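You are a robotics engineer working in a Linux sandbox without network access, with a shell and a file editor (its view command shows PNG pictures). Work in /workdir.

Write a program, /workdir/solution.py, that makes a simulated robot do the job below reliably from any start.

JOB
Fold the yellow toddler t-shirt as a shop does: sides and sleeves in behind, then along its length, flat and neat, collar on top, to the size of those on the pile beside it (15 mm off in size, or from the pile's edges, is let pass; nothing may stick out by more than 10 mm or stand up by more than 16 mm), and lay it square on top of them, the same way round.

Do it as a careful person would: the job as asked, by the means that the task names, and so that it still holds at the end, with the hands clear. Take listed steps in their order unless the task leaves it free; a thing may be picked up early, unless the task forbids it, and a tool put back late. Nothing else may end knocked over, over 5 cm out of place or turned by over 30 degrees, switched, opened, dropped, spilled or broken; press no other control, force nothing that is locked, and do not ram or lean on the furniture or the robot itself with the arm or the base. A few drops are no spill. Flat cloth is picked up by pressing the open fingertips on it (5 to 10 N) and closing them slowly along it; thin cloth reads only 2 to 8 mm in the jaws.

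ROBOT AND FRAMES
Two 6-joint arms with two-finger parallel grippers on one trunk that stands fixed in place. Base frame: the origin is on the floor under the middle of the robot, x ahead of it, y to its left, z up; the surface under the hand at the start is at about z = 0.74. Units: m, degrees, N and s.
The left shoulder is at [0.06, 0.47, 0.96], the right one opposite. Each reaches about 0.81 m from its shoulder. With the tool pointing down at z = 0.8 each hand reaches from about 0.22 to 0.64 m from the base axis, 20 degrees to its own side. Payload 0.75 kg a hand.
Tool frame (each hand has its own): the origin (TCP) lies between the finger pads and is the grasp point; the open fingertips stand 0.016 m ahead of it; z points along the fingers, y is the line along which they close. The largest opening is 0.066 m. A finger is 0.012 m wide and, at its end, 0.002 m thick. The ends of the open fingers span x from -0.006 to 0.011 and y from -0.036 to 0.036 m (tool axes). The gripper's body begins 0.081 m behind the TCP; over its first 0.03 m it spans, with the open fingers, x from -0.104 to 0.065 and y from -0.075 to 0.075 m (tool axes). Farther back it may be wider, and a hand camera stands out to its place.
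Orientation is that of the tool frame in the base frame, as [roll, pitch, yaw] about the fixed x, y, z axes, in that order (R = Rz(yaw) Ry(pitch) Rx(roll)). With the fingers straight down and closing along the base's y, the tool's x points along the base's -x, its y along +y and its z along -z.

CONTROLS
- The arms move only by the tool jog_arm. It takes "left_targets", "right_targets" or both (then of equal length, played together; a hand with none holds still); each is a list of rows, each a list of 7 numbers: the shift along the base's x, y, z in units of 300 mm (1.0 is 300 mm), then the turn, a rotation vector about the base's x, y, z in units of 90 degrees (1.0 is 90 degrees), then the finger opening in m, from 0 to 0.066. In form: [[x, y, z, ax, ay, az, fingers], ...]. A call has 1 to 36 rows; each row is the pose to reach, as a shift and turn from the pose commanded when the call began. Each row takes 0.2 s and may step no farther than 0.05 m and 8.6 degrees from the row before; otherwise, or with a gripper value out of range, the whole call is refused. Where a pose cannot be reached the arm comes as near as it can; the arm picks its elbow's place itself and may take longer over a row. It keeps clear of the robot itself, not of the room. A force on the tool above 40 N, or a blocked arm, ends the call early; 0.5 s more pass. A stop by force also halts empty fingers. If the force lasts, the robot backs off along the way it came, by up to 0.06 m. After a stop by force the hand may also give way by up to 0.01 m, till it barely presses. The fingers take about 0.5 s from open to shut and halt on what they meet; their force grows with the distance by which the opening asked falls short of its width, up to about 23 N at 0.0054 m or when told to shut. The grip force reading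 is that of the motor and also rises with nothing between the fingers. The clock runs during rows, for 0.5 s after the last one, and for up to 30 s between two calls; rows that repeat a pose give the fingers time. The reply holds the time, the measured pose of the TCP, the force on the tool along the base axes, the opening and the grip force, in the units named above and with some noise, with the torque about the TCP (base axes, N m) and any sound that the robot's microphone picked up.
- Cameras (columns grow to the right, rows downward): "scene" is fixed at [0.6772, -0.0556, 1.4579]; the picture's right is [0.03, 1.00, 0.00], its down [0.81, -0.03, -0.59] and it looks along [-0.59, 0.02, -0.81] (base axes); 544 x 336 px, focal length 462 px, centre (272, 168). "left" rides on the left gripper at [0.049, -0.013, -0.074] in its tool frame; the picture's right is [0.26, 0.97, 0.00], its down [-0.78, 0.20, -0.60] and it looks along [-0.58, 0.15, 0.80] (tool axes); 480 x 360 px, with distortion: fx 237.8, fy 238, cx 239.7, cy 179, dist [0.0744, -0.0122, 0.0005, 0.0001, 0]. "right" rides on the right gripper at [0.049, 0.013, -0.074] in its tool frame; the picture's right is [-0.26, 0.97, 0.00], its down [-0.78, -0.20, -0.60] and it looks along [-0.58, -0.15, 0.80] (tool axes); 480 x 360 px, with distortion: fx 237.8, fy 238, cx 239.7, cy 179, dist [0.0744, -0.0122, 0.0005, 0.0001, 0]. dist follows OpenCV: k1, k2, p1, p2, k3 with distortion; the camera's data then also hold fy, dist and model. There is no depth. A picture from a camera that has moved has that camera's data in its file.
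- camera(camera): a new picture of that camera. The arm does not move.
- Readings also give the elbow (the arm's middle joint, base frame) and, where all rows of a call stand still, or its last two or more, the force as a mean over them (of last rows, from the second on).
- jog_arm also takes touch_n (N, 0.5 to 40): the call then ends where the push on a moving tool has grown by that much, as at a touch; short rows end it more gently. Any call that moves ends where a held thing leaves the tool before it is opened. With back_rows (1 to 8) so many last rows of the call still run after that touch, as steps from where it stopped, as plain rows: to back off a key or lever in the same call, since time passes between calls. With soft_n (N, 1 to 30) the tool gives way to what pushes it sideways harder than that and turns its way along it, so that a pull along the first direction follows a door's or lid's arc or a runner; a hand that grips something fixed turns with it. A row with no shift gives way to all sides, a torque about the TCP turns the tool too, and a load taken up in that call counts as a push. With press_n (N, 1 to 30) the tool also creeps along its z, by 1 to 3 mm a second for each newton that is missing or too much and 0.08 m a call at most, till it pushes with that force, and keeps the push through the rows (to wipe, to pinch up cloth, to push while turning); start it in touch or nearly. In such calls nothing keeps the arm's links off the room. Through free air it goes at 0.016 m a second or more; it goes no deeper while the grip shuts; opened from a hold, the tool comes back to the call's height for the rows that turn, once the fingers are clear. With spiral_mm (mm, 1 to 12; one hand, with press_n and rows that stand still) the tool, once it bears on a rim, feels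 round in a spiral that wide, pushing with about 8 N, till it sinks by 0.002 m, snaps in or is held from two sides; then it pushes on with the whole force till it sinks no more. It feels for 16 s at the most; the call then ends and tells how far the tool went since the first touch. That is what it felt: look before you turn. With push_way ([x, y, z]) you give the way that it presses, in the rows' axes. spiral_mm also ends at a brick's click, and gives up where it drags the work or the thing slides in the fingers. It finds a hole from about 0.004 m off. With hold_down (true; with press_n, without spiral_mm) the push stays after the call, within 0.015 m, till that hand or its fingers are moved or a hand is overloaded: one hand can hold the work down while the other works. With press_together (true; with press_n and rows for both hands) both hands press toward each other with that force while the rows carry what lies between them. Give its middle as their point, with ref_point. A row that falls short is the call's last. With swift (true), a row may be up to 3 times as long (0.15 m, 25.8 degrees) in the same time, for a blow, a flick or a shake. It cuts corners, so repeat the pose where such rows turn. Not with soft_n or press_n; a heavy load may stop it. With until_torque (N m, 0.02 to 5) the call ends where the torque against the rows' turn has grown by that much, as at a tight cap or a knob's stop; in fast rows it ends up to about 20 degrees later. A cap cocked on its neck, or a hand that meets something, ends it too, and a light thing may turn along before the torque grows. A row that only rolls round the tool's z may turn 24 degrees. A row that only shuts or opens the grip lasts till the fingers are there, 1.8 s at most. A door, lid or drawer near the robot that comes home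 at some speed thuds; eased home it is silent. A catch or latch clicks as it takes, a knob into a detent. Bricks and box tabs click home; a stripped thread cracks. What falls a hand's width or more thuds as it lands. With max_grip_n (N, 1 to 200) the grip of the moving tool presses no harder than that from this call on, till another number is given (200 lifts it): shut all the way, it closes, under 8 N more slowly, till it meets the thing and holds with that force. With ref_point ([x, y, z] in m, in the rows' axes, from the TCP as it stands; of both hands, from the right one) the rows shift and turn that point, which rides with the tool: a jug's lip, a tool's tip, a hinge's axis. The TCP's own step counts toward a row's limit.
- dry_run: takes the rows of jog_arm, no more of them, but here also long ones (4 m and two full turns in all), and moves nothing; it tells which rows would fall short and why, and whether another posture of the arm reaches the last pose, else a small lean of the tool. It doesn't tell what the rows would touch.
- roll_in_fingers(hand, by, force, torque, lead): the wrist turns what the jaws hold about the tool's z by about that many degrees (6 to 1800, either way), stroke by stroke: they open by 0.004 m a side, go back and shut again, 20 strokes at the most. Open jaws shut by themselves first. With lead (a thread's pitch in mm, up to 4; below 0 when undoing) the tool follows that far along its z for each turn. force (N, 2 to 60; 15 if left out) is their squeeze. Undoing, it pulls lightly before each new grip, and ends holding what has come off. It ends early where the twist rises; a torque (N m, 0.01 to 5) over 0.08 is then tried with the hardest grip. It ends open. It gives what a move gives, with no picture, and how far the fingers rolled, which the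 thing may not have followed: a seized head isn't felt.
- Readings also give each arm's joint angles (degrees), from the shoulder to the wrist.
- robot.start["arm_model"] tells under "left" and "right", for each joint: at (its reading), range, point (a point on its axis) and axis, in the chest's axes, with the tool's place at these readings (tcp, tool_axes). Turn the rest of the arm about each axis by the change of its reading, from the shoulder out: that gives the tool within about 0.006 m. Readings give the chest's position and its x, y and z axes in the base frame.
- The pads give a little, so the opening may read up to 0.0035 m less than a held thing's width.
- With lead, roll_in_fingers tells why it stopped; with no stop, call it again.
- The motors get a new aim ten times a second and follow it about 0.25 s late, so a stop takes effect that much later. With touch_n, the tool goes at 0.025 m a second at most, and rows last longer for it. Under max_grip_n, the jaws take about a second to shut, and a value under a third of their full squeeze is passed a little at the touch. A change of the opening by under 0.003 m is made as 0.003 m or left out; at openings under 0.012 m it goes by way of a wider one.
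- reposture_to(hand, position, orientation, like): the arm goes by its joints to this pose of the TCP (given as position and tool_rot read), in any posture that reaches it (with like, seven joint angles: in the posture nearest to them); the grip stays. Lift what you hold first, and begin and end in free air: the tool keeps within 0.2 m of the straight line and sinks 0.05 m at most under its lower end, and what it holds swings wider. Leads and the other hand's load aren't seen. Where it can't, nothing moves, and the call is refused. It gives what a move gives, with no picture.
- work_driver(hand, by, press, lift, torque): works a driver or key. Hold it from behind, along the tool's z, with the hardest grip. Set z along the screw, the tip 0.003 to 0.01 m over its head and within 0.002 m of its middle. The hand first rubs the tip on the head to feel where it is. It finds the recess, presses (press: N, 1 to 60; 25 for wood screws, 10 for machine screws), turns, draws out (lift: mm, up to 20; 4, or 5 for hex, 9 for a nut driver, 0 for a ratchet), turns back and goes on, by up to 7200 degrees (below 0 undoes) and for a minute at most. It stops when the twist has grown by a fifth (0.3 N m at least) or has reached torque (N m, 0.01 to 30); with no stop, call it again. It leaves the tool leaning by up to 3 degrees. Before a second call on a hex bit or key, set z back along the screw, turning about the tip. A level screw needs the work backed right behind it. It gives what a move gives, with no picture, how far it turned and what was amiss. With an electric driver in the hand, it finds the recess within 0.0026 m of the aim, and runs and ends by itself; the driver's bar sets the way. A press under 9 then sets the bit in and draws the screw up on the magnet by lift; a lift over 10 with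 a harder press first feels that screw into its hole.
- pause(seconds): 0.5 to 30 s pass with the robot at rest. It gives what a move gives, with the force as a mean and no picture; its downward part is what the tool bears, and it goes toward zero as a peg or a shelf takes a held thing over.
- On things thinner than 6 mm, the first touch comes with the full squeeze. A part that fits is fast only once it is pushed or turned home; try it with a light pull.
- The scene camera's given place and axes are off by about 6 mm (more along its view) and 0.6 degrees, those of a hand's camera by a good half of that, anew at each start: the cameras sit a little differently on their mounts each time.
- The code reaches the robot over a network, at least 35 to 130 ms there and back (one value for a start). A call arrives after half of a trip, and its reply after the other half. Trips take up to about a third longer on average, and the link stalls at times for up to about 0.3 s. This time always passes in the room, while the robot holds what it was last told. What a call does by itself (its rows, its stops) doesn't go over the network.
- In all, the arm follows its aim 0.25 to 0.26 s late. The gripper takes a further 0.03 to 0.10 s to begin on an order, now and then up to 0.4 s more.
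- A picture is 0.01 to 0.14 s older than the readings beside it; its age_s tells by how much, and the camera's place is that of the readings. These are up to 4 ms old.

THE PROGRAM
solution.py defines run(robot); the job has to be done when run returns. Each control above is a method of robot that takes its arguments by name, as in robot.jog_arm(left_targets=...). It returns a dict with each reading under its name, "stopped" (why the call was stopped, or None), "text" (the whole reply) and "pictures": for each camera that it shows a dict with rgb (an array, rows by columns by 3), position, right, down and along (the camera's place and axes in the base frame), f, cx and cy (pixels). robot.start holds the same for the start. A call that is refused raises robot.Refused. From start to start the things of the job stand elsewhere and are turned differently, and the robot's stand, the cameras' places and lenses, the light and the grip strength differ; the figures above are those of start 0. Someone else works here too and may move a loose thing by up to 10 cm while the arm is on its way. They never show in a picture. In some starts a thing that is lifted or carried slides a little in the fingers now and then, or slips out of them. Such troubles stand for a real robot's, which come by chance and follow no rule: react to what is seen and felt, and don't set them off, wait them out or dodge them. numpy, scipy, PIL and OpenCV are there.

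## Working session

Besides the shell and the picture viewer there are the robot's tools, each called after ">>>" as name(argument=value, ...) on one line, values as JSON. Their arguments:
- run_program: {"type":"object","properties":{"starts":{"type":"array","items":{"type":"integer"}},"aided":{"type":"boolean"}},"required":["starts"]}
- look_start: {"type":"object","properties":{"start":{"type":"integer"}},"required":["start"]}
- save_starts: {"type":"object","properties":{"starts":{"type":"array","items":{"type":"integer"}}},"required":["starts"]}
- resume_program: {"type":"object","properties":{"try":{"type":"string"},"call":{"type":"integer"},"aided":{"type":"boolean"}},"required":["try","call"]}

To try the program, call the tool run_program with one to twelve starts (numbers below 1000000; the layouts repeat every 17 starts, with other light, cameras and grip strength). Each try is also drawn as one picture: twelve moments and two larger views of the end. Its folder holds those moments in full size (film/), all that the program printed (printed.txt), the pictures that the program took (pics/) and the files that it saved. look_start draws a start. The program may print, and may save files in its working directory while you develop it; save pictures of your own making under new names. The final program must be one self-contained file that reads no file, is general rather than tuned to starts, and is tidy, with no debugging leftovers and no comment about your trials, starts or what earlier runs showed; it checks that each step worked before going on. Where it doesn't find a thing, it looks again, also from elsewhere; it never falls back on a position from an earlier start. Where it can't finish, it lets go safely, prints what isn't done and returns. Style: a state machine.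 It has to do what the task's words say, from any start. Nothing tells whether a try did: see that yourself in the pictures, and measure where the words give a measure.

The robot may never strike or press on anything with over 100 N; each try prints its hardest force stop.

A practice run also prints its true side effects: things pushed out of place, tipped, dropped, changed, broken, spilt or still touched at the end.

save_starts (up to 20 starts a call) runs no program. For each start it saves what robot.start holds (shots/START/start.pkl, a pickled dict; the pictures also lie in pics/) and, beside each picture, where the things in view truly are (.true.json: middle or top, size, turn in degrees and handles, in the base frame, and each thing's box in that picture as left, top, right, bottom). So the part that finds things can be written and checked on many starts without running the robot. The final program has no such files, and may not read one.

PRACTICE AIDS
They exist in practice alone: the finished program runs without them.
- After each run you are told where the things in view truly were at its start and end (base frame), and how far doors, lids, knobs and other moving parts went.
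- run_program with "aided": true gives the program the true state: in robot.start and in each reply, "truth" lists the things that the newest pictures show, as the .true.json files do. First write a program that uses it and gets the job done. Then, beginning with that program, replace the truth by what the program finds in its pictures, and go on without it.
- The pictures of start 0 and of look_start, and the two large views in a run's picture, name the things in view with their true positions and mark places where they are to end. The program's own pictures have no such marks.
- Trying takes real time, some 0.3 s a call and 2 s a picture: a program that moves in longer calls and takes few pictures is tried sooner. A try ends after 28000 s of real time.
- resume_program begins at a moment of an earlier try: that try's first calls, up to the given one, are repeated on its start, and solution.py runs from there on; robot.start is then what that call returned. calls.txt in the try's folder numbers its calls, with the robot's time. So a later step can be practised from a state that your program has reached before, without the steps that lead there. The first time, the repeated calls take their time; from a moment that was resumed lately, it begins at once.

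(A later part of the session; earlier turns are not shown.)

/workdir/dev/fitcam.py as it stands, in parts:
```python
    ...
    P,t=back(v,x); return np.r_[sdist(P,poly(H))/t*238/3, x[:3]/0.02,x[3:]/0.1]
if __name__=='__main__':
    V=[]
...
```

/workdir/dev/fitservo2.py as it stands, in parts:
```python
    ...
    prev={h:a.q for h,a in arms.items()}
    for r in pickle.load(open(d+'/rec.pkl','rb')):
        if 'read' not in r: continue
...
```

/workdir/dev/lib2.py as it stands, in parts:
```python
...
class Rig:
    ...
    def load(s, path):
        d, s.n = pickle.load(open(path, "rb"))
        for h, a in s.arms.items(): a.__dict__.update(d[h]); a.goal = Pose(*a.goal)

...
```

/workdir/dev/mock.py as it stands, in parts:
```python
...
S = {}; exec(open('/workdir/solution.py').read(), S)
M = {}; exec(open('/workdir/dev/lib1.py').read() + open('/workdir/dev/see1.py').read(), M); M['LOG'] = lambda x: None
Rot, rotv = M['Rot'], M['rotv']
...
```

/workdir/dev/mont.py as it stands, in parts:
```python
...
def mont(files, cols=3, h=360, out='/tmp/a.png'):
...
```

>>> run_program(starts=[409,425,445,463,481,502,517,535,556,574,594,605], aided=true)

```text
start 409: the program ran to its end; ended at 154 s after 143 calls; force stops 3, the hardest at 50 N; side effects: none; picture: runs/012_start409/film.png
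truly, at the start (base frame, m): yellow toddler t-shirt middle [0.439, -0.004, 0.742], its own corners (two of the hem, then the upper outer ends) [[0.238, -0.16, 0.742], [0.23, 0.141, 0.742], [0.533, 0.229, 0.743], [0.546, -0.231, 0.743]], the middle of its top edge [0.619, 0.001, 0.742], 100% lying open; folded blue t-shirt middle [0.45, -0.418, 0.77], turned -73.0 degrees; folded green t-shirt middle [0.457, -0.419, 0.75], turned -76.0 degrees
truly, at the end (base frame, m): yellow toddler t-shirt middle [0.484, -0.409, 0.794], its own corners (two of the hem, then the upper outer ends) [[0.518, -0.309, 0.748], [0.364, -0.375, 0.783], [0.559, -0.423, 0.758], [0.6, -0.386, 0.769]], the middle of its top edge [0.551, -0.363, 0.756], 29% lying open; folded blue t-shirt middle [0.45, -0.418, 0.77], turned -73.0 degrees; folded green t-shirt middle [0.457, -0.419, 0.75], turned -76.0 degrees

start 425: the program ran to its end; ended at 174 s after 163 calls; force stops 3, the hardest at 43 N; side effects: none; picture: runs/012_start425/film.png
truly, at the start (base frame, m): yellow toddler t-shirt middle [0.416, 0.019, 0.742], its own corners (two of the hem, then the upper outer ends) [[0.245, -0.169, 0.742], [0.185, 0.126, 0.743], [0.469, 0.265, 0.743], [0.56, -0.187, 0.743]], the middle of its top edge [0.592, 0.055, 0.742], 100% lying open; folded blue t-shirt middle [0.438, -0.461, 0.77], turned -94.0 degrees; folded green t-shirt middle [0.443, -0.468, 0.75], turned -96.0 degrees
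truly, at the end (base frame, m): yellow toddler t-shirt middle [0.45, -0.476, 0.794], its own corners (two of the hem, then the upper outer ends) [[0.534, -0.406, 0.79], [0.554, -0.524, 0.768], [0.451, -0.425, 0.801], [0.475, -0.512, 0.787]], the middle of its top edge [0.543, -0.46, 0.78], 27% lying open; folded blue t-shirt middle [0.438, -0.461, 0.77], turned -94.0 degrees; folded green t-shirt middle [0.443, -0.468, 0.75], turned -96.0 degrees

start 445: the program ran to its end; ended at 166 s after 155 calls; force stops 1, the hardest at 40 N; side effects: none; picture: runs/012_start445/film.png
truly, at the start (base frame, m): yellow toddler t-shirt middle [0.436, 0.039, 0.742], its own corners (two of the hem, then the upper outer ends) [[0.209, -0.076, 0.742], [0.258, 0.221, 0.742], [0.573, 0.25, 0.743], [0.498, -0.204, 0.743]], the middle of its top edge [0.613, 0.01, 0.742], 100% lying open; folded blue t-shirt middle [0.5, -0.384, 0.77], turned -70.0 degrees; folded green t-shirt middle [0.508, -0.385, 0.75], turned -73.0 degrees
truly, at the end (base frame, m): yellow toddler t-shirt middle [0.515, -0.377, 0.795], its own corners (two of the hem, then the upper outer ends) [[0.578, -0.331, 0.794], [0.59, -0.353, 0.789], [0.526, -0.32, 0.786], [0.552, -0.424, 0.785]], the middle of its top edge [0.601, -0.352, 0.771], 24% lying open; folded blue t-shirt middle [0.5, -0.384, 0.77], turned -70.0 degrees; folded green t-shirt middle [0.508, -0.385, 0.75], turned -73.0 degrees

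start 463: the program ran to its end; ended at 154 s after 147 calls; force stops 3, the hardest at 46 N; side effects: none; picture: runs/012_start463/film.png
truly, at the start (base frame, m): yellow toddler t-shirt middle [0.423, -0.011, 0.742], its own corners (two of the hem, then the upper outer ends) [[0.243, -0.191, 0.742], [0.198, 0.107, 0.742], [0.488, 0.231, 0.743], [0.557, -0.224, 0.743]], the middle of its top edge [0.601, 0.016, 0.742], 100% lying open; folded blue t-shirt middle [0.375, -0.401, 0.77], turned -79.0 degrees; folded green t-shirt middle [0.382, -0.403, 0.75], turned -82.0 degrees
truly, at the end (base frame, m): yellow toddler t-shirt middle [0.382, -0.399, 0.796], its own corners (two of the hem, then the upper outer ends) [[0.419, -0.37, 0.815], [0.478, -0.396, 0.805], [0.388, -0.344, 0.785], [0.424, -0.439, 0.782]], the middle of its top edge [0.484, -0.386, 0.782], 24% lying open; folded blue t-shirt middle [0.375, -0.401, 0.77], turned -79.0 degrees; folded green t-shirt middle [0.382, -0.403, 0.75], turned -82.0 degrees

start 481: the program ran to its end; ended at 136 s after 134 calls; force stops 1, the hardest at 42 N; side effects: none; picture: runs/012_start481/film.png
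truly, at the start (base frame, m): yellow toddler t-shirt middle [0.424, -0.089, 0.742], its own corners (two of the hem, then the upper outer ends) [[0.198, -0.207, 0.742], [0.244, 0.091, 0.742], [0.558, 0.124, 0.743], [0.489, -0.332, 0.743]], the middle of its top edge [0.602, -0.116, 0.742], 100% lying open; folded blue t-shirt middle [0.434, -0.456, 0.77], turned -96.0 degrees; folded green t-shirt middle [0.438, -0.463, 0.75], turned -98.0 degrees
truly, at the end (base frame, m): yellow toddler t-shirt middle [0.433, -0.456, 0.797], its own corners (two of the hem, then the upper outer ends) [[0.525, -0.403, 0.798], [0.535, -0.509, 0.785], [0.444, -0.416, 0.808], [0.443, -0.497, 0.792]], the middle of its top edge [0.533, -0.45, 0.794], 25% lying open; folded blue t-shirt middle [0.434, -0.456, 0.77], turned -96.0 degrees; folded green t-shirt middle [0.438, -0.463, 0.75], turned -98.0 degrees

start 502: the program ran to its end; ended at 135 s after 130 calls; force stops 3, the hardest at 48 N; side effects: none; picture: runs/012_start502/film.png
truly, at the start (base frame, m): yellow toddler t-shirt middle [0.445, 0.024, 0.742], its own corners (two of the hem, then the upper outer ends) [[0.23, -0.113, 0.742], [0.251, 0.188, 0.742], [0.561, 0.246, 0.743], [0.53, -0.213, 0.743]], the middle of its top edge [0.624, 0.011, 0.742], 100% lying open; folded blue t-shirt middle [0.484, -0.399, 0.77], turned -100.0 degrees; folded green t-shirt middle [0.488, -0.406, 0.75], turned -102.0 degrees
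truly, at the end (base frame, m): yellow toddler t-shirt middle [0.548, 0.009, 0.752], its own corners (two of the hem, then the upper outer ends) [[0.478, 0.068, 0.765], [0.663, 0.047, 0.761], [0.576, -0.048, 0.753], [0.599, 0.026, 0.761]], the middle of its top edge [0.674, -0.016, 0.742], 33% lying open; folded blue t-shirt middle [0.484, -0.399, 0.77], turned -100.0 degrees; folded green t-shirt middle [0.488, -0.406, 0.75], turned -102.0 degrees

start 517: the program ran to its end; ended at 145 s after 152 calls; force stops 2, the hardest at 48 N; side effects: none; picture: runs/012_start517/film.png
truly, at the start (base frame, m): yellow toddler t-shirt middle [0.411, 0.018, 0.742], its own corners (two of the hem, then the upper outer ends) [[0.202, -0.127, 0.742], [0.21, 0.174, 0.742], [0.518, 0.245, 0.743], [0.506, -0.215, 0.743]], the middle of its top edge [0.591, 0.013, 0.742], 100% lying open; folded blue t-shirt middle [0.337, -0.364, 0.77], turned -73.0 degrees; folded green t-shirt middle [0.345, -0.364, 0.75], turned -75.0 degrees
truly, at the end (base frame, m): yellow toddler t-shirt middle [0.349, -0.353, 0.791], its own corners (two of the hem, then the upper outer ends) [[0.428, -0.305, 0.774], [0.233, -0.296, 0.782], [0.4, -0.336, 0.804], [0.404, -0.237, 0.741]], the middle of its top edge [0.442, -0.345, 0.756], 35% lying open; folded blue t-shirt middle [0.337, -0.364, 0.77], turned -73.0 degrees; folded green t-shirt middle [0.345, -0.364, 0.75], turned -75.0 degrees

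start 535: the program ran to its end; ended at 133 s after 126 calls; force stops 3, the hardest at 49 N; side effects: none; picture: runs/012_start535/film.png
truly, at the start (base frame, m): yellow toddler t-shirt middle [0.421, 0.048, 0.742], its own corners (two of the hem, then the upper outer ends) [[0.266, -0.153, 0.742], [0.182, 0.136, 0.743], [0.453, 0.298, 0.743], [0.582, -0.145, 0.743]], the middle of its top edge [0.594, 0.099, 0.742], 100% lying open; folded blue t-shirt middle [0.298, -0.39, 0.77], turned -118.0 degrees; folded green t-shirt middle [0.295, -0.398, 0.75], turned -121.0 degrees
truly, at the end (base frame, m): yellow toddler t-shirt middle [0.326, -0.404, 0.793], its own corners (two of the hem, then the upper outer ends) [[0.407, -0.453, 0.804], [0.407, -0.46, 0.805], [0.36, -0.368, 0.786], [0.345, -0.455, 0.783]], the middle of its top edge [0.393, -0.43, 0.768], 24% lying open; folded blue t-shirt middle [0.298, -0.39, 0.77], turned -118.0 degrees; folded green t-shirt middle [0.295, -0.398, 0.75], turned -121.0 degrees

start 556: the program ran to its end; ended at 189 s after 166 calls; force stops 0; side effects: none; picture: runs/012_start556/film.png
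truly, at the start (base frame, m): yellow toddler t-shirt middle [0.461, 0.031, 0.742], its own corners (two of the hem, then the upper outer ends) [[0.254, -0.117, 0.742], [0.258, 0.184, 0.742], [0.565, 0.26, 0.743], [0.559, -0.201, 0.743]], the middle of its top edge [0.641, 0.029, 0.742], 100% lying open; folded blue t-shirt middle [0.379, -0.396, 0.77], turned -117.0 degrees; folded green t-shirt middle [0.376, -0.405, 0.75], turned -120.0 degrees
truly, at the end (base frame, m): yellow toddler t-shirt middle [0.386, -0.391, 0.798], its own corners (two of the hem, then the upper outer ends) [[0.512, -0.379, 0.782], [0.448, -0.449, 0.798], [0.402, -0.357, 0.79], [0.376, -0.422, 0.799]], the middle of its top edge [0.465, -0.446, 0.791], 24% lying open; folded blue t-shirt middle [0.379, -0.396, 0.77], turned -117.0 degrees; folded green t-shirt middle [0.376, -0.405, 0.75], turned -120.0 degrees

start 574: the program ran to its end; ended at 174 s after 165 calls; force stops 2, the hardest at 50 N; side effects: none; picture: runs/012_start574/film.png
truly, at the start (base frame, m): yellow toddler t-shirt middle [0.441, 0.047, 0.742], its own corners (two of the hem, then the upper outer ends) [[0.241, -0.11, 0.742], [0.231, 0.191, 0.742], [0.535, 0.28, 0.743], [0.549, -0.18, 0.743]], the middle of its top edge [0.621, 0.053, 0.742], 100% lying open; folded blue t-shirt middle [0.473, -0.401, 0.77], turned -77.0 degrees; folded green t-shirt middle [0.481, -0.403, 0.75], turned -80.0 degrees
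truly, at the end (base frame, m): yellow toddler t-shirt middle [0.491, -0.393, 0.795], its own corners (two of the hem, then the upper outer ends) [[0.566, -0.376, 0.792], [0.582, -0.383, 0.809], [0.506, -0.359, 0.794], [0.53, -0.435, 0.782]], the middle of its top edge [0.575, -0.376, 0.768], 25% lying open; folded blue t-shirt middle [0.473, -0.401, 0.77], turned -77.0 degrees; folded green t-shirt middle [0.481, -0.403, 0.75], turned -80.0 degrees

start 594: the program ran to its end; ended at 174 s after 165 calls; force stops 3, the hardest at 49 N; side effects: none; picture: runs/012_start594/film.png
truly, at the start (base frame, m): yellow toddler t-shirt middle [0.472, -0.039, 0.742], its own corners (two of the hem, then the upper outer ends) [[0.272, -0.196, 0.742], [0.262, 0.104, 0.743], [0.565, 0.195, 0.743], [0.581, -0.265, 0.743]], the middle of its top edge [0.652, -0.033, 0.742], 100% lying open; folded blue t-shirt middle [0.413, -0.443, 0.77], turned -100.0 degrees; folded green t-shirt middle [0.416, -0.451, 0.75], turned -103.0 degrees
truly, at the end (base frame, m): yellow toddler t-shirt middle [0.428, -0.439, 0.801], its own corners (two of the hem, then the upper outer ends) [[0.458, -0.457, 0.829], [0.46, -0.451, 0.782], [0.442, -0.398, 0.79], [0.471, -0.449, 0.796]], the middle of its top edge [0.54, -0.422, 0.792], 22% lying open; folded blue t-shirt middle [0.413, -0.443, 0.77], turned -100.0 degrees; folded green t-shirt middle [0.416, -0.451, 0.75], turned -103.0 degrees

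start 605: the program ran to its end; ended at 146 s after 144 calls; force stops 2, the hardest at 40 N; side effects: none; picture: runs/012_start605/film.png
truly, at the start (base frame, m): yellow toddler t-shirt middle [0.464, -0.062, 0.742], its own corners (two of the hem, then the upper outer ends) [[0.266, -0.222, 0.742], [0.252, 0.079, 0.742], [0.554, 0.173, 0.743], [0.576, -0.287, 0.743]], the middle of its top edge [0.644, -0.053, 0.742], 100% lying open; folded blue t-shirt middle [0.456, -0.434, 0.77], turned -112.0 degrees; folded green t-shirt middle [0.455, -0.443, 0.75], turned -114.0 degrees
truly, at the end (base frame, m): yellow toddler t-shirt middle [0.508, -0.46, 0.794], its own corners (two of the hem, then the upper outer ends) [[0.594, -0.428, 0.81], [0.581, -0.493, 0.792], [0.557, -0.436, 0.792], [0.507, -0.506, 0.781]], the middle of its top edge [0.554, -0.484, 0.744], 22% lying open; folded blue t-shirt middle [0.456, -0.434, 0.77], turned -112.0 degrees; folded green t-shirt middle [0.455, -0.443, 0.75], turned -114.0 degrees
```

```bash
cd /workdir; cat > dev/film.py <<'E'
import sys, glob, cv2, numpy as np
sys.path.insert(0,'/workdir/dev'); from mont import mont
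b=sys.argv[1]; ds=sorted(glob.glob(f'/workdir/runs/{b}_start*'), key=lambda d:(int(d.split('start')[1])//17)%12)
ims=[]
for d in ds:
    i=cv2.imread(d+'/film.png'); i=i[i.shape[0]-400:, 640:].copy(); cv2.putText(i,d.split('start')[1],(4,24),0,0.8,(0,0,255),2); ims.append(i)
mont(ims,3,380)
E
for s in 409 425 445 463 481 502 517 535 556 574 594 605; do echo "== $s"; grep -E "PINCH|stopped|reach|STRIP|PACK|SLID|RESULT|NEAR" runs/012_start$s/log.txt | sed -E "s/the force on the tool passed its limit//; s/\(the readings.*//; s/out of reach, approached as far as the arm can//; s/^ +//" | cut -c1-190 | tr '\n' ';' ; echo; done
```

```text
== 409
NEAR hem left [ 9.2 -0.7  0. ] 103 1.00;PINCH hem {'left': 0.0026};NEAR sleeve left [-16.4 -13.3   0. ] 67 1.00;PINCH sleeve {'left': 0.0028};NEAR hem right [ 2.7 -2.8  0. ] 91 1.00;PINCH hem {'right': 0.0032};NEAR sleeve right [-11.1   1.4   0. ] 71 1.00;PINCH sleeve {'right': 0.0027};STRIP [ 0.277   0.0022 -0.043   0.3904  0.1658] 0.78;NEAR length left [0. 0. 0.] 0 0.00;NEAR length right [0. 0. 0.] 0 0.00;[91 length press] t=93.0 stopped in row 6 (right hand):  at 50 N ;[92 length press2] t=94.2 stopped in row 2 (right hand):  at 43 N ;[95 length shut] t=95.7 stopped in row 4 (right hand):  at 40 N ;PINCH length {'left': 0.0194, 'right': 0.0179};PACK [ 0.4842 -0.0175  0.0579  0.1737  0.1697] 0.71;NEAR edge right [0. 0. 0.] 0 0.00;PINCH edge {'right': 0.0041};RESULT top 0.049 corners [[100, 83, 0], [-75, 71, 10], [-79, -39, 18], [105, -93, -22]] neck [113, 23, -24] own [[97, 84, -32], [-70, 66, 3], [103, -37, -22], [153, -13, -11]];
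== 425
NEAR hem left [ 9.2 -1.9  0. ] 63 1.00;PINCH hem {'left': 0.0027};NEAR sleeve left [-1.   1.1  0. ] 33 0.94;PINCH sleeve {'left': 0.0};NEAR sleeve left [ 0.  -0.1  0. ] 29 1.00;PINCH sleeve {'left': 0.0024};NEAR hem right [ 4.6 -1.8  0. ] 142 1.00;PINCH hem {'right': 0.0};NEAR hem right [1.2 0.  0. ] 137 1.00;PINCH hem {'right': 0.0027};NEAR sleeve right [-7.3 20.5  0. ] 58 1.00;PINCH sleeve {'right': 0.0027};STRIP [ 0.2728 -0.0012  0.0088  0.3921  0.1807] 0.68;NEAR length left [0. 0. 0.] 0 0.00;NEAR length right [0. 0. 0.] 0 0.00;[107 length press] t=113.6 right hand : row 5 (row 5: the arm would meet the robot's body; short by 0.008 m and 0.0 degrees) | stopped in row 6 (left hand):  at 43 N ;[108 length press2] t=114.7 stopped in row 2 (right hand):  at 40 N ;[111 length shut] t=116.8 stopped in row 7 (left hand):  at 43 N ;PINCH length {'left': 0.0037, 'right': 0.0054};SLID [-0.042 -0.005  0.   ];PACK [ 0.4392 -0.0134  0.1104  0.1782  0.1733] 0.50;NEAR edge right [ 5.9 -8.2  0. ] 98 0.87;PINCH edge {'right': 0.0085};RESULT top 0.043 corners [[89, 80, 22], [-84, 50, 23], [-36, -111, 15], [120, -67, -13]] neck [105, 8, 0] own [[92, 62, 10], [120, -55, -12], [10, 37, 21], [40, -48, 7]];
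== 445
NEAR hem left [ 9.9 -1.2  0. ] 46 1.00;PINCH hem {'left': 0.0035};NEAR sleeve left [-2.3  2.2  0. ] 59 0.66;PINCH sleeve {'left': 0.0};NEAR sleeve left [-16.6 -19.    0. ] 38 0.97;PINCH sleeve {'left': 0.0032};NEAR hem right [6.3 6.1 0. ] 60 1.00;PINCH hem {'right': 0.0026};NEAR sleeve right [-6.4  6.7  0. ] 79 1.00;PINCH sleeve {'right': 0.0029};STRIP [ 0.2748  0.0104 -0.0282  0.3915  0.1501] 0.70;NEAR length left [0. 0. 0.] 0 0.00;NEAR length right [0. 0. 0.] 0 0.00;[103 length shut] t=110.6 stopped in row 5 (left hand):  at 40 N ;PINCH length {'left': 0.0221, 'right': 0.0173};SLID [0. 0. 0.];PACK [ 0.4587  0.0107 -0.0977  0.1941  0.1567] 0.72;NEAR edge [-12.5  -9.8   0. ] 64 1.00;PINCH edge 0.0035;RESULT top 0.043 corners [[105, 76, 21], [-73, 71, 13], [-55, -72, 30], [108, -72, -7]] neck [106, -4, -9] own [[91, 23, 14], [95, -2, 9], [46, 51, 6], [35, -55, 5]];
== 463
NEAR hem left [10.9  0.7  0. ] 116 1.00;PINCH hem {'left': 0.0019};NEAR sleeve left [-11.2  -8.5   0. ] 83 1.00;PINCH sleeve {'left': 0.0028};NEAR hem right [-12.2   5.2   0. ] 169 1.00;PINCH hem {'right': 0.0022};NEAR sleeve right [-30.3 -13.7   0. ] 129 1.00;PINCH sleeve {'right': 0.0028};STRIP [ 0.2711  0.0178 -0.1251  0.3902  0.1526] 0.82;NEAR length left [0. 0. 0.] 0 0.00;NEAR length right [0. 0. 0.] 0 0.00;[91 length press] t=94.8 right hand : row 3 (row 3: the arm would meet the robot's body; short by 0.005 m and 0.0 degrees) | stopped in row 3 (left hand):  at 41 N ;[92 length press2] t=96.1 right hand : row 2 (row 2: the arm would meet the robot's body; short by 0.011 m and 1.0 degrees) | stopped in row 3 (left hand):  at 46 N ;[95 length shut] t=97.9 stopped in row 6 (left hand):  at 45 N ;PINCH length {'left': 0.0127, 'right': 0.0081};SLID [0. 0. 0.];PACK [ 0.4525 -0.0061 -0.1414  0.1939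  0.153 ] 0.89;NEAR edge right [-11.1   0.8   0. ] 48 1.00;PINCH edge {'right': 0.0037};RESULT top 0.054 corners [[106, 63, -4], [-83, 64, 18], [-65, -73, 23], [106, -66, -3]] neck [110, -6, 2] own [[49, 22, 35], [102, -15, 25], [24, 53, 5], [41, -47, 2]];
== 481
NEAR both left [ 4.9 -1.9  0. ] 75 1.00;NEAR both right [ 0.  -2.3  0. ] 29 1.00;[26 both press] t=25.0 right hand : row 6 (row 6: the arm would meet the robot's body; short by 0.007 m and 1.0 degrees);PINCH both {'left': 0.0025, 'right': 0.0021};NEAR both right [15.   7.8  0. ] 67 1.00;NEAR both left [  0.3 -12.6   0. ] 25 1.00;PINCH both {'right': 0.0025, 'left': 0.0};NEAR both left [  0.1 -12.6   0. ] 25 1.00;PINCH both {'left': 0.0};STRIP [ 0.2932 -0.0416  0.1139  0.3848  0.1663] 0.74;NEAR length left [0. 0. 0.] 0 0.00;NEAR length right [0. 0. 0.] 0 0.00;[78 length press] t=74.4 stopped in row 7 (left hand):  at 42 N ;PINCH length {'left': 0.0051, 'right': 0.0057};SLID [-0.047  0.001  0.   ];PACK [ 0.4587 -0.0201  0.1241  0.1722  0.1698] 0.63;NEAR edge right [ 5.8 -0.1  0. ] 115 0.70;PINCH edge {'right': 0.0089};RESULT top 0.066 corners [[84, 82, 21], [-91, 70, 24], [-44, -74, 53], [101, -70, 4]] neck [98, 16, 14] own [[85, 62, 18], [106, -42, 5], [6, 41, 28], [13, -40, 12]];
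== 502
NEAR both left [ 2.1 -5.2  0. ] 54 1.00;NEAR both right [-0.1 -2.4  0. ] 24 1.00;PINCH both {'left': 0.0023, 'right': 0.0};NEAR both right [-0.   0.2  0. ] 22 1.00;PINCH both {'right': 0.0};NEAR both right [-4.2  7.4  0. ] 105 1.00;NEAR both left [4.8 9.7 0. ] 32 1.00;PINCH both {'right': 0.0027, 'left': 0.0027};STRIP [ 0.2716  0.0311 -0.0926  0.3883  0.1687] 0.73;NEAR length left [0. 0. 0.] 0 0.00;NEAR length right [0. 0. 0.] 0 0.00;[78 length press] t=74.8 right hand : row 3 (row 3: the arm would meet the robot's body; short by 0.004 m and 0.0 degrees) | stopped in row 3 (left hand):  at 45 N ;[79 length press2] t=75.9 stopped in row 3 (left hand):  at 47 N ;[82 length shut] t=77.7 stopped in row 6 (left hand):  at 48 N ;PINCH length {'left': 0.007, 'right': 0.0086};PACK [ 0.4524  0.0129 -0.093   0.1935  0.1723] 0.73;NEAR edge [ 6.6 24.4  0. ] 30 0.33;PINCH edge 0.0;RESULT top 0.004 corners [[-114, 452, -38], [-113, 346, -10], [113, 323, -36], [118, 488, -34]] neck [121, 410, -38] own [[-87, 459, -15], [99, 470, -19], [30, 362, -27], [39, 439, -19]];
== 517
NEAR both left [ 1.9 -3.1  0. ] 56 1.00;NEAR both right [0. 0. 0.] 0 0.00;PINCH both {'left': 0.0033, 'right': 0.0};NEAR both right [0. 0. 0.] 0 0.00;[36 both press] t=31.1 right hand : row 5 (row 5: the arm would meet the robot's body; short by 0.005 m and 0.0 degrees);[37 both press2] t=31.8 right hand : row 1 (row 1: the arm would meet the robot's body; short by 0.025 m and 1.0 degrees);PINCH both {'right': 0.0};NEAR both right [  0.6 -13.1   0. ] 95 1.00;NEAR both left [ -0.  -22.3   0. ] 32 1.00;[54 both press] t=49.0 left hand : row 5 (row 5: the arm would meet the robot's body; short by 0.004 m and 0.0 degrees);[55 both press2] t=50.3 left hand : row 1 (row 1: the arm would meet the robot's body; short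 by 0.032 m and 2.0 degrees);PINCH both {'right': 0.0033, 'left': 0.0};NEAR both left [  -0.  -333.1    0. ] 24 1.00;[64 both press] t=57.1 left hand : row 4 (row 4: the arm would meet the robot's body; short by 0.003 m and 0.0 degrees);[65 both press2] t=57.9 left hand : row 1 (row 1: the arm would meet the robot's body; short by 0.028 m and 1.0 degrees);PINCH both {'left': 0.0};STRIP [ 2.685e-01  3.100e-03 -3.000e-04  3.849e-01  1.720e-01] 0.75;NEAR length left [3.5 1.8 0. ] 33 1.00;NEAR length right [3.2 1.2 0. ] 70 1.00;[87 length press] t=77.5 stopped in row 7 (right hand):  at 47 N ;[88 length press2] t=78.5 stopped in row 2 (right hand):  at 48 N ;PINCH length {'left': 0.0, 'right': 0.0045};NEAR length left [0. 0. 0.] 0 0.00;PINCH length {'left': 0.0};SLID [-0.017 -0.002  0.   ];PACK [ 0.4334 -0.0197  0.1628  0.2002  0.1655] 0.77;NEAR edge [-11.5   7.    0. ] 57 0.74;PINCH edge 0.0066;RESULT top 0.042 corners [[125, 95, -36], [-87, 99, 11], [-93, -45, 24], [100, -102, -16]] neck [106, -13, -24] own [[104, 30, -6], [-80, 95, 2], [68, 8, 24], [101, 102, -39]];
== 535
NEAR both left [ 1.4 -3.7  0. ] 59 1.00;NEAR both right [0.  1.7 0. ] 74 1.00;PINCH both {'left': 0.0031, 'right': 0.0025};NEAR both right [12.3  8.3  0. ] 80 1.00;NEAR both left [  0.2 -13.9   0. ] 44 0.82;PINCH both {'right': 0.0025, 'left': 0.0012};STRIP [ 0.2775 -0.0006  0.003   0.3856  0.1573] 0.69;NEAR length left [0. 0. 0.] 0 0.00;NEAR length right [ 0.2 18.1  0. ] 31 1.00;[69 length press] t=69.0 stopped in row 6 (left hand):  at 40 N ;[70 length press2] t=70.1 stopped in row 2 (left hand):  at 49 N ;[73 length shut] t=72.2 stopped in row 6 (left hand):  at 47 N ;PINCH length {'left': 0.0161, 'right': 0.0099};SLID [0. 0. 0.];PACK [ 0.4564 -0.0006 -0.0163  0.1926  0.167 ] 0.82;NEAR edge right [0.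 0. 0.] 0 0.00;PINCH edge {'right': 0.0028};RESULT top 0.044 corners [[-47, 76, 19], [-42, -79, 27], [133, -58, 3], [124, 66, 2]] neck [103, 9, -12] own [[126, -4, 24], [129, -11, 25], [44, 49, 6], [72, -35, 3]];
== 556
NEAR hem left [ 8.7 -0.9  0. ] 125 1.00;PINCH hem {'left': 0.0026};NEAR sleeve left [ -6.8 -15.9   0. ] 98 1.00;PINCH sleeve {'left': 0.0024};NEAR hem right [4.5 7.4 0. ] 120 1.00;PINCH hem {'right': 0.0034};NEAR sleeve right [-4.8 14.5  0. ] 81 1.00;PINCH sleeve {'right': 0.0026};STRIP [ 0.2803  0.0094 -0.0191  0.393   0.1742] 0.72;NEAR length left [0. 0. 0.] 0 0.00;NEAR length right [0. 0. 0.] 0 0.00;PINCH length {'left': 0.0034, 'right': 0.0029};SLID [-0.04   0.003  0.   ];PACK [ 0.4412  0.007  -0.03    0.1774  0.1732] 0.60;NEAR edge [ 3.8 22.1  0. ] 129 0.54;PINCH edge 0.008;RESULT top 0.074 corners [[-49, 64, 35], [-63, -67, 35], [94, -71, -3], [111, 76, 2]] neck [99, -6, 11] own [[111, 76, 2], [86, -16, 18], [3, 45, 10], [9, -25, 19]];
== 574
NEAR hem left [ 7.9 -2.3  0. ] 48 1.00;PINCH hem {'left': 0.0029};NEAR sleeve left [-12.7  -4.4   0. ] 83 1.00;PINCH sleeve {'left': 0.0031};NEAR hem right [ 2.1 -5.7  0. ] 70 1.00;PINCH hem {'right': 0.0026};NEAR sleeve right [-17.3  -9.5   0. ] 108 1.00;PINCH sleeve {'right': 0.0026};STRIP [ 0.2682  0.0207 -0.0997  0.3935  0.16  ] 0.67;NEAR length left [0. 0. 0.] 0 0.00;NEAR length right [ 8.5 -1.6  0. ] 37 1.00;[109 length press] t=114.3 left hand : row 1 (row 1: the arm would meet the other arm; short by 0.037 m and 4.0 degrees) | right hand out of reach, approached as far as the arm can: row 1 (r;[110 length press2] t=115.3 left hand : row 1 (row 1: the arm would meet the other arm; short by 0.035 m and 3.0 degrees) | right hand out of reach, approached as far as the arm can: row 1 (;[113 length shut] t=117.7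 stopped in row 8 (left hand):  at 50 N ;PINCH length {'left': 0.0047, 'right': 0.0008};SLID [0. 0. 0.];PACK [ 0.4514  0.0092 -0.1276  0.194   0.1681] 0.74;NEAR edge right [-0. -1.  0.] 22 1.00;PINCH edge {'right': 0.0047};RESULT top 0.043 corners [[115, 70, 19], [-65, 83, 18], [-49, -74, 21], [103, -84, -1]] neck [105, 1, -12] own [[96, 3, 12], [110, -7, 29], [42, 34, 14], [48, -46, 2]];
== 594
NEAR hem left [ 8.7 -2.7  0. ] 139 1.00;PINCH hem {'left': 0.0013};[48 arc] t=50.4 stopped in row 4 (left hand): the held thing left the tool; the commanded pose is now the measured one;NEAR sleeve left [12.8 -3.   0. ] 63 1.00;PINCH sleeve {'left': 0.0026};[66 off] t=68.6 left hand : row 2 (row 2: joint 2 at its end (1 is at the shoulder); short by 0.008 m and 2.0 degrees);NEAR hem right [13.2  8.7  0. ] 173 1.00;PINCH hem {'right': 0.0013};NEAR sleeve right [-0.5 43.9  0. ] 46 1.00;PINCH sleeve {'right': 0.0026};STRIP [ 0.2726 -0.0088  0.1019  0.3955  0.1732] 0.62;NEAR length left [2.2 0.3 0. ] 48 1.00;NEAR length right [ 7.9 -2.2  0. ] 89 0.81;[109 length press] t=113.0 stopped in row 7 (left hand):  at 49 N ;[110 length press2] t=114.1 stopped in row 2 (left hand):  at 44 N ;[113 length shut] t=116.1 stopped in row 6 (left hand):  at 42 N ;PINCH length {'left': 0.0112, 'right': 0.0122};SLID [-0.015 -0.004  0.   ];PACK [ 0.4655  0.0261 -0.0446  0.1629  0.1802] 0.51;NEAR edge right [ 1.6 -0.1  0. ] 105 0.20;PINCH edge {'right': 0.0083};RESULT top 0.062 corners [[91, 79, 1], [-67, 57, 35], [-17, -70, 12], [108, -29, -1]] neck [121, 43, 12] own [[47, -6, 49], [48, 0, 2], [21, 49, 10], [58, 4, 16]];
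== 605
NEAR both left [ 6.  -0.7  0. ] 76 1.00;NEAR both right [-0.4  8.5  0. ] 32 1.00;PINCH both {'left': 0.0029, 'right': 0.0023};NEAR both right [-30.9  25.4   0. ] 106 1.00;NEAR both left [-0.3  3.7  0. ] 27 1.00;PINCH both {'right': 0.0029, 'left': 0.0009};STRIP [ 0.2771 -0.0319  0.0761  0.3921  0.1706] 0.70;NEAR length left [0. 0. 0.] 0 0.00;NEAR length right [0. 0. 0.] 0 0.00;[87 length press] t=85.3 left hand : row 4 (row 4: the arm would meet the robot's body; short by 0.009 m and 0.0 degrees);[88 length press2] t=86.2 left hand : row 1 (row 1: the arm would meet the robot's body; short by 0.029 m and 3.0 degrees) | stopped in row 2 (right hand):  at 40 N ;[91 length shut] t=88.1 stopped in row 6 (left hand):  at 40 N ;PINCH length {'left': 0.0101, 'right': 0.0099};SLID [0. 0. 0.];PACK [ 0.4741 -0.0183  0.0723  0.1803  0.1735] 0.76;NEAR edge [-57.4   0.4   0. ] 56 1.00;PINCH edge 0.0055;[135 lay] t=136.4 right hand : row 17 (row 17: joint 6 at its end (1 is at the shoulder); short by 0.004 m and 1.0 degrees);[139 off] t=138.5 right hand : row 2 (row 2: joint 6 at its end (1 is at the shoulder); short by 0.014 m and 1.0 degrees);RESULT top 0.045 corners [[-35, 49, 4], [-1, -93, 11], [154, -52, 9], [124, 88, 7]] neck [110, -10, -36] own [[126, 57, 30], [138, -8, 12], [94, 36, 12], [74, -48, 1]];
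```

```bash
cd /workdir; python3 dev/film.py 012
```

```text
(no output)
```

View /tmp/a.png

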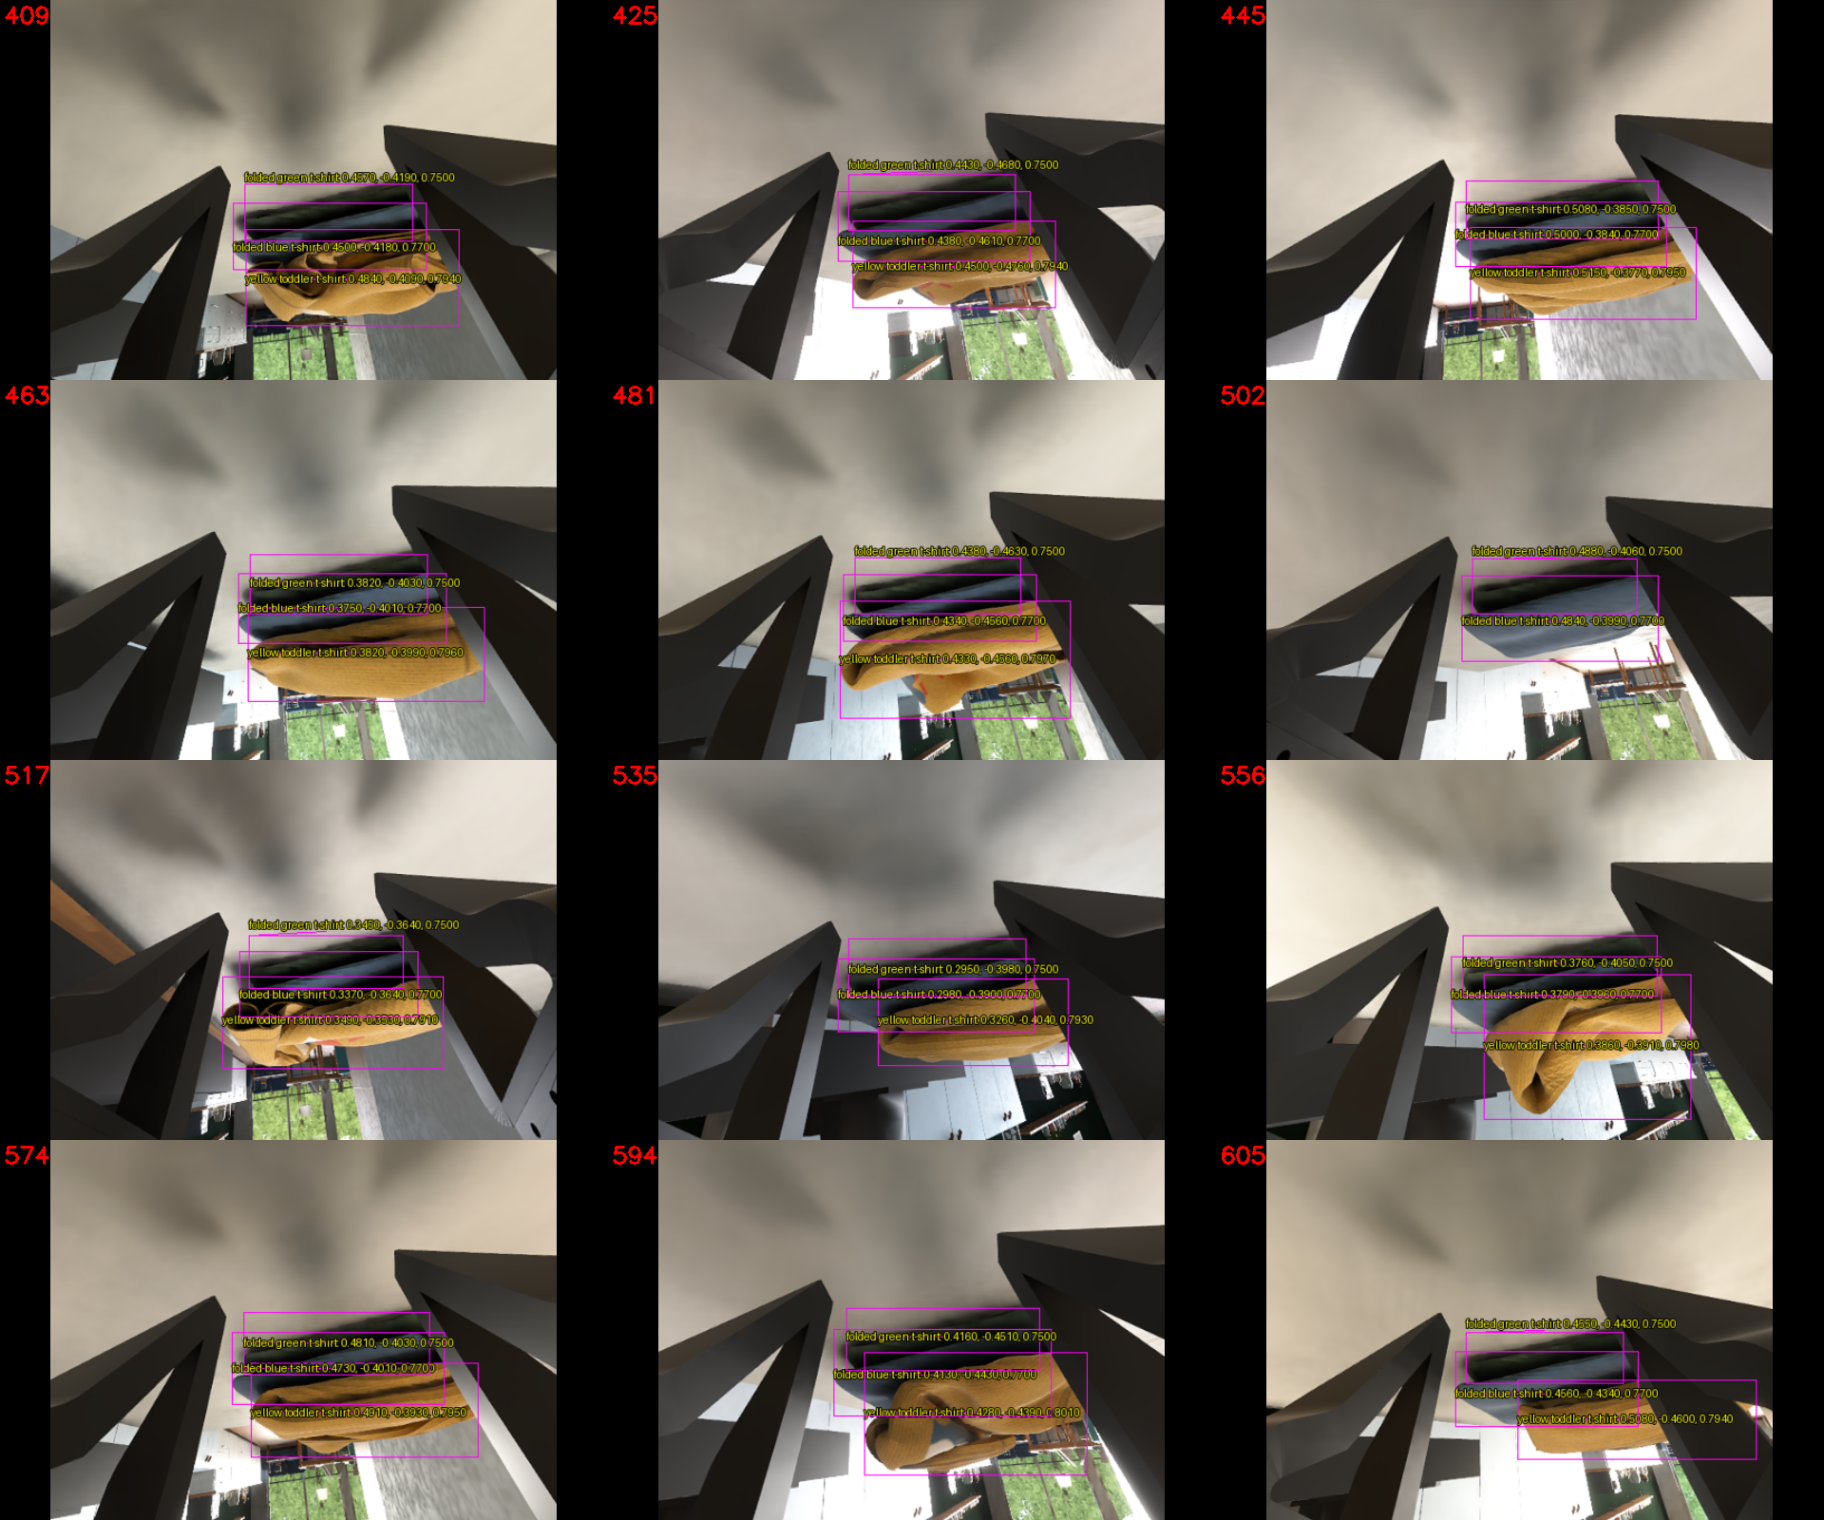

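```bash
cd /workdir; cat > dev/show.py <<'E'
"""show.py BATCH STARTS|all cols height  tag:cam[:k] ...   pictures taken after the call with that tag"""
import sys, glob, cv2, pickle, numpy as np
sys.path.insert(0,'/workdir/dev'); from mont import mont
def pics(d):
    out=[]; tag='start'; cnt={}; k=0
    for x in pickle.load(open(d+'/rec.pkl','rb')):
        if 'pic' in x: out.append((tag,k,x['cam'],x))
        elif x['n']!=cnt.get('n'):
            tag=x['tag']; k=cnt[tag]=cnt.get(tag,-1)+1; cnt['n']=x['n']
    return out
def dirs(b,st):
    ds=sorted(glob.glob(f'/workdir/runs/{b}_start*'), key=lambda d:(int(d.split('start')[1])//17)%12)
    return ds if st=='all' else [f'/workdir/runs/{b}_start{s}' for s in st.split(',')]
if __name__=='__main__':
    b,st,cols,h=sys.argv[1:5]; ims=[]
    for d in dirs(b,st):
        P=pics(d)
        if len(sys.argv)==5: print(d,[(t,k,c[0]) for t,k,c,_ in P]); continue
        for spec in sys.argv[5:]:
            t,c,*k=spec.split(':'); m=[p for p in P if p[0]==t and p[2][0]==c]
            try: p=m[int(k[0]) if k else 0]; i=p[3]['pic']['rgb'][...,::-1]
            except IndexError: i=np.zeros((360,480,3),np.uint8)
            i=cv2.resize(i[::-1,::-1] if c!='s' else i,(480,360)).copy(); cv2.putText(i,d.split('start')[1]+' '+spec,(4,16),0,0.55,(0,0,255),1); ims.append(i)
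    if ims: mont(ims,int(cols),int(h))
E
python3 dev/show.py 012 556,481 1 1
```

```text
/workdir/runs/012_start556 [('view', 0, 'l'), ('view', 0, 'r'), ('view', 1, 'l'), ('view', 1, 'r'), ('view', 2, 'l'), ('view', 2, 'r'), ('view', 3, 'l'), ('view', 3, 'r'), ('view', 4, 'l'), ('view', 4, 'r'), ('view', 5, 'l'), ('view', 5, 'r'), ('view', 6, 'l'), ('view', 6, 'r'), ('view', 7, 'l'), ('view', 7, 'r'), ('view', 8, 'l'), ('view', 8, 'r'), ('view', 9, 'l'), ('view', 9, 'r'), ('hem hover', 0, 'l'), ('hem press2', 0, 'l'), ('hem shut', 0, 'l'), ('arc', 0, 'l'), ('arc', 0, 'r'), ('off', 0, 'l'), ('off', 0, 'r'), ('sleeve hover', 0, 'l'), ('sleeve press2', 0, 'l'), ('sleeve shut', 0, 'l'), ('arc', 1, 'l'), ('arc', 1, 'r'), ('off', 1, 'l'), ('off', 1, 'r'), ('off', 1, 's'), ('hem hover', 1, 'r'), ('hem press2', 1, 'r'), ('hem shut', 1, 'r'), ('arc', 2, 'l'), ('arc', 2, 'r'), ('off', 2, 'l'), ('off', 2, 'r'), ('sleeve hover', 1, 'r'), ('sleeve press2', 1, 'r'), ('sleeve shut', 1, 'r'), ('arc', 3, 'l'), ('arc', 3, 'r'), ('off', 3, 'l'), ('off', 3, 'r'), ('off', 3, 's'), ('view', 10, 'l'), ('view', 10, 'r'), ('view', 11, 'l'), ('view', 11, 'r'), ('length hover', 0, 'l'), ('length hover', 0, 'r'), ('length press2', 0, 'l'), ('length press2', 0, 'r'), ('length shut', 0, 'l'), ('length shut', 0, 'r'), ('pull', 0, 'l'), ('pull', 0, 'r'), ('pull', 0, 's'), ('over', 0, 'l'), ('over', 0, 'r'), ('over', 0, 's'), ('off', 4, 's'), ('view', 12, 'l'), ('view', 12, 'r'), ('view', 13, 'l'), ('view', 13, 'r'), ('view', 13, 's'), ('', 0, 'l'), ('', 0, 'r'), ('', 1, 'r'), ('edge hover', 0, 'r'), ('edge under', 0, 'l'), ('edge under', 0, 'r'), ('edge shut', 0, 'l'), ('edge shut', 0, 'r'), ('edge shut', 0, 's'), ('lift', 0, 'l'), ('lift', 0, 'r'), ('lift', 0, 's'), ('carry', 1, 's'), ('carry', 1, 'r'),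 ('lay', 0, 's'), ('lay', 0, 'r'), ('', 2, 'r'), ('', 2, 's'), ('', 3, 'r')]
/workdir/runs/012_start481 [('view', 0, 'l'), ('view', 0, 'r'), ('view', 1, 'l'), ('view', 1, 'r'), ('view', 2, 'l'), ('view', 2, 'r'), ('view', 3, 'l'), ('view', 3, 'r'), ('view', 4, 'l'), ('view', 4, 'r'), ('view', 5, 'l'), ('view', 5, 'r'), ('both hover', 0, 'l'), ('both hover', 0, 'r'), ('both press2', 0, 'l'), ('both press2', 0, 'r'), ('both shut', 0, 'l'), ('both shut', 0, 'r'), ('arc', 0, 'l'), ('arc', 0, 'r'), ('off', 0, 'l'), ('off', 0, 'r'), ('off', 0, 's'), ('both hover', 1, 'r'), ('both hover', 1, 'l'), ('both press2', 1, 'r'), ('both press2', 1, 'l'), ('both shut', 1, 'r'), ('both shut', 1, 'l'), ('both hover', 2, 'l'), ('both press2', 2, 'l'), ('both shut', 2, 'l'), ('arc', 1, 'l'), ('arc', 1, 'r'), ('off', 1, 'l'), ('off', 1, 'r'), ('off', 1, 's'), ('view', 6, 'l'), ('view', 6, 'r'), ('view', 7, 'l'), ('view', 7, 'r'), ('length hover', 0, 'l'), ('length hover', 0, 'r'), ('length press2', 0, 'l'), ('length press2', 0, 'r'), ('length shut', 0, 'l'), ('length shut', 0, 'r'), ('pull', 0, 'l'), ('pull', 0, 'r'), ('pull', 0, 's'), ('over', 0, 'l'), ('over', 0, 'r'), ('over', 0, 's'), ('off', 2, 's'), ('view', 8, 'l'), ('view', 8, 'r'), ('view', 9, 'l'), ('view', 9, 'r'), ('view', 9, 's'), ('', 0, 'l'), ('', 0, 'r'), ('', 1, 'r'), ('edge hover', 0, 'r'), ('edge press2', 0, 'r'), ('edge shut', 0, 'r'), ('edge shut', 0, 'l'), ('edge shut', 0, 'r'), ('edge shut', 0, 's'), ('lift', 0, 'l'), ('lift', 0, 'r'), ('lift', 0, 's'), ('carry', 0, 's'), ('carry', 0, 'r'), ('lay', 0, 's'), ('lay', 0, 'r'), ('', 2, 'r'), ('', 2, 's'), ('', 3, 'r')]
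```

```bash
cd /workdir; python3 dev/show.py 012 all 4 345 view:l:-4
```

```text
(no output)
```

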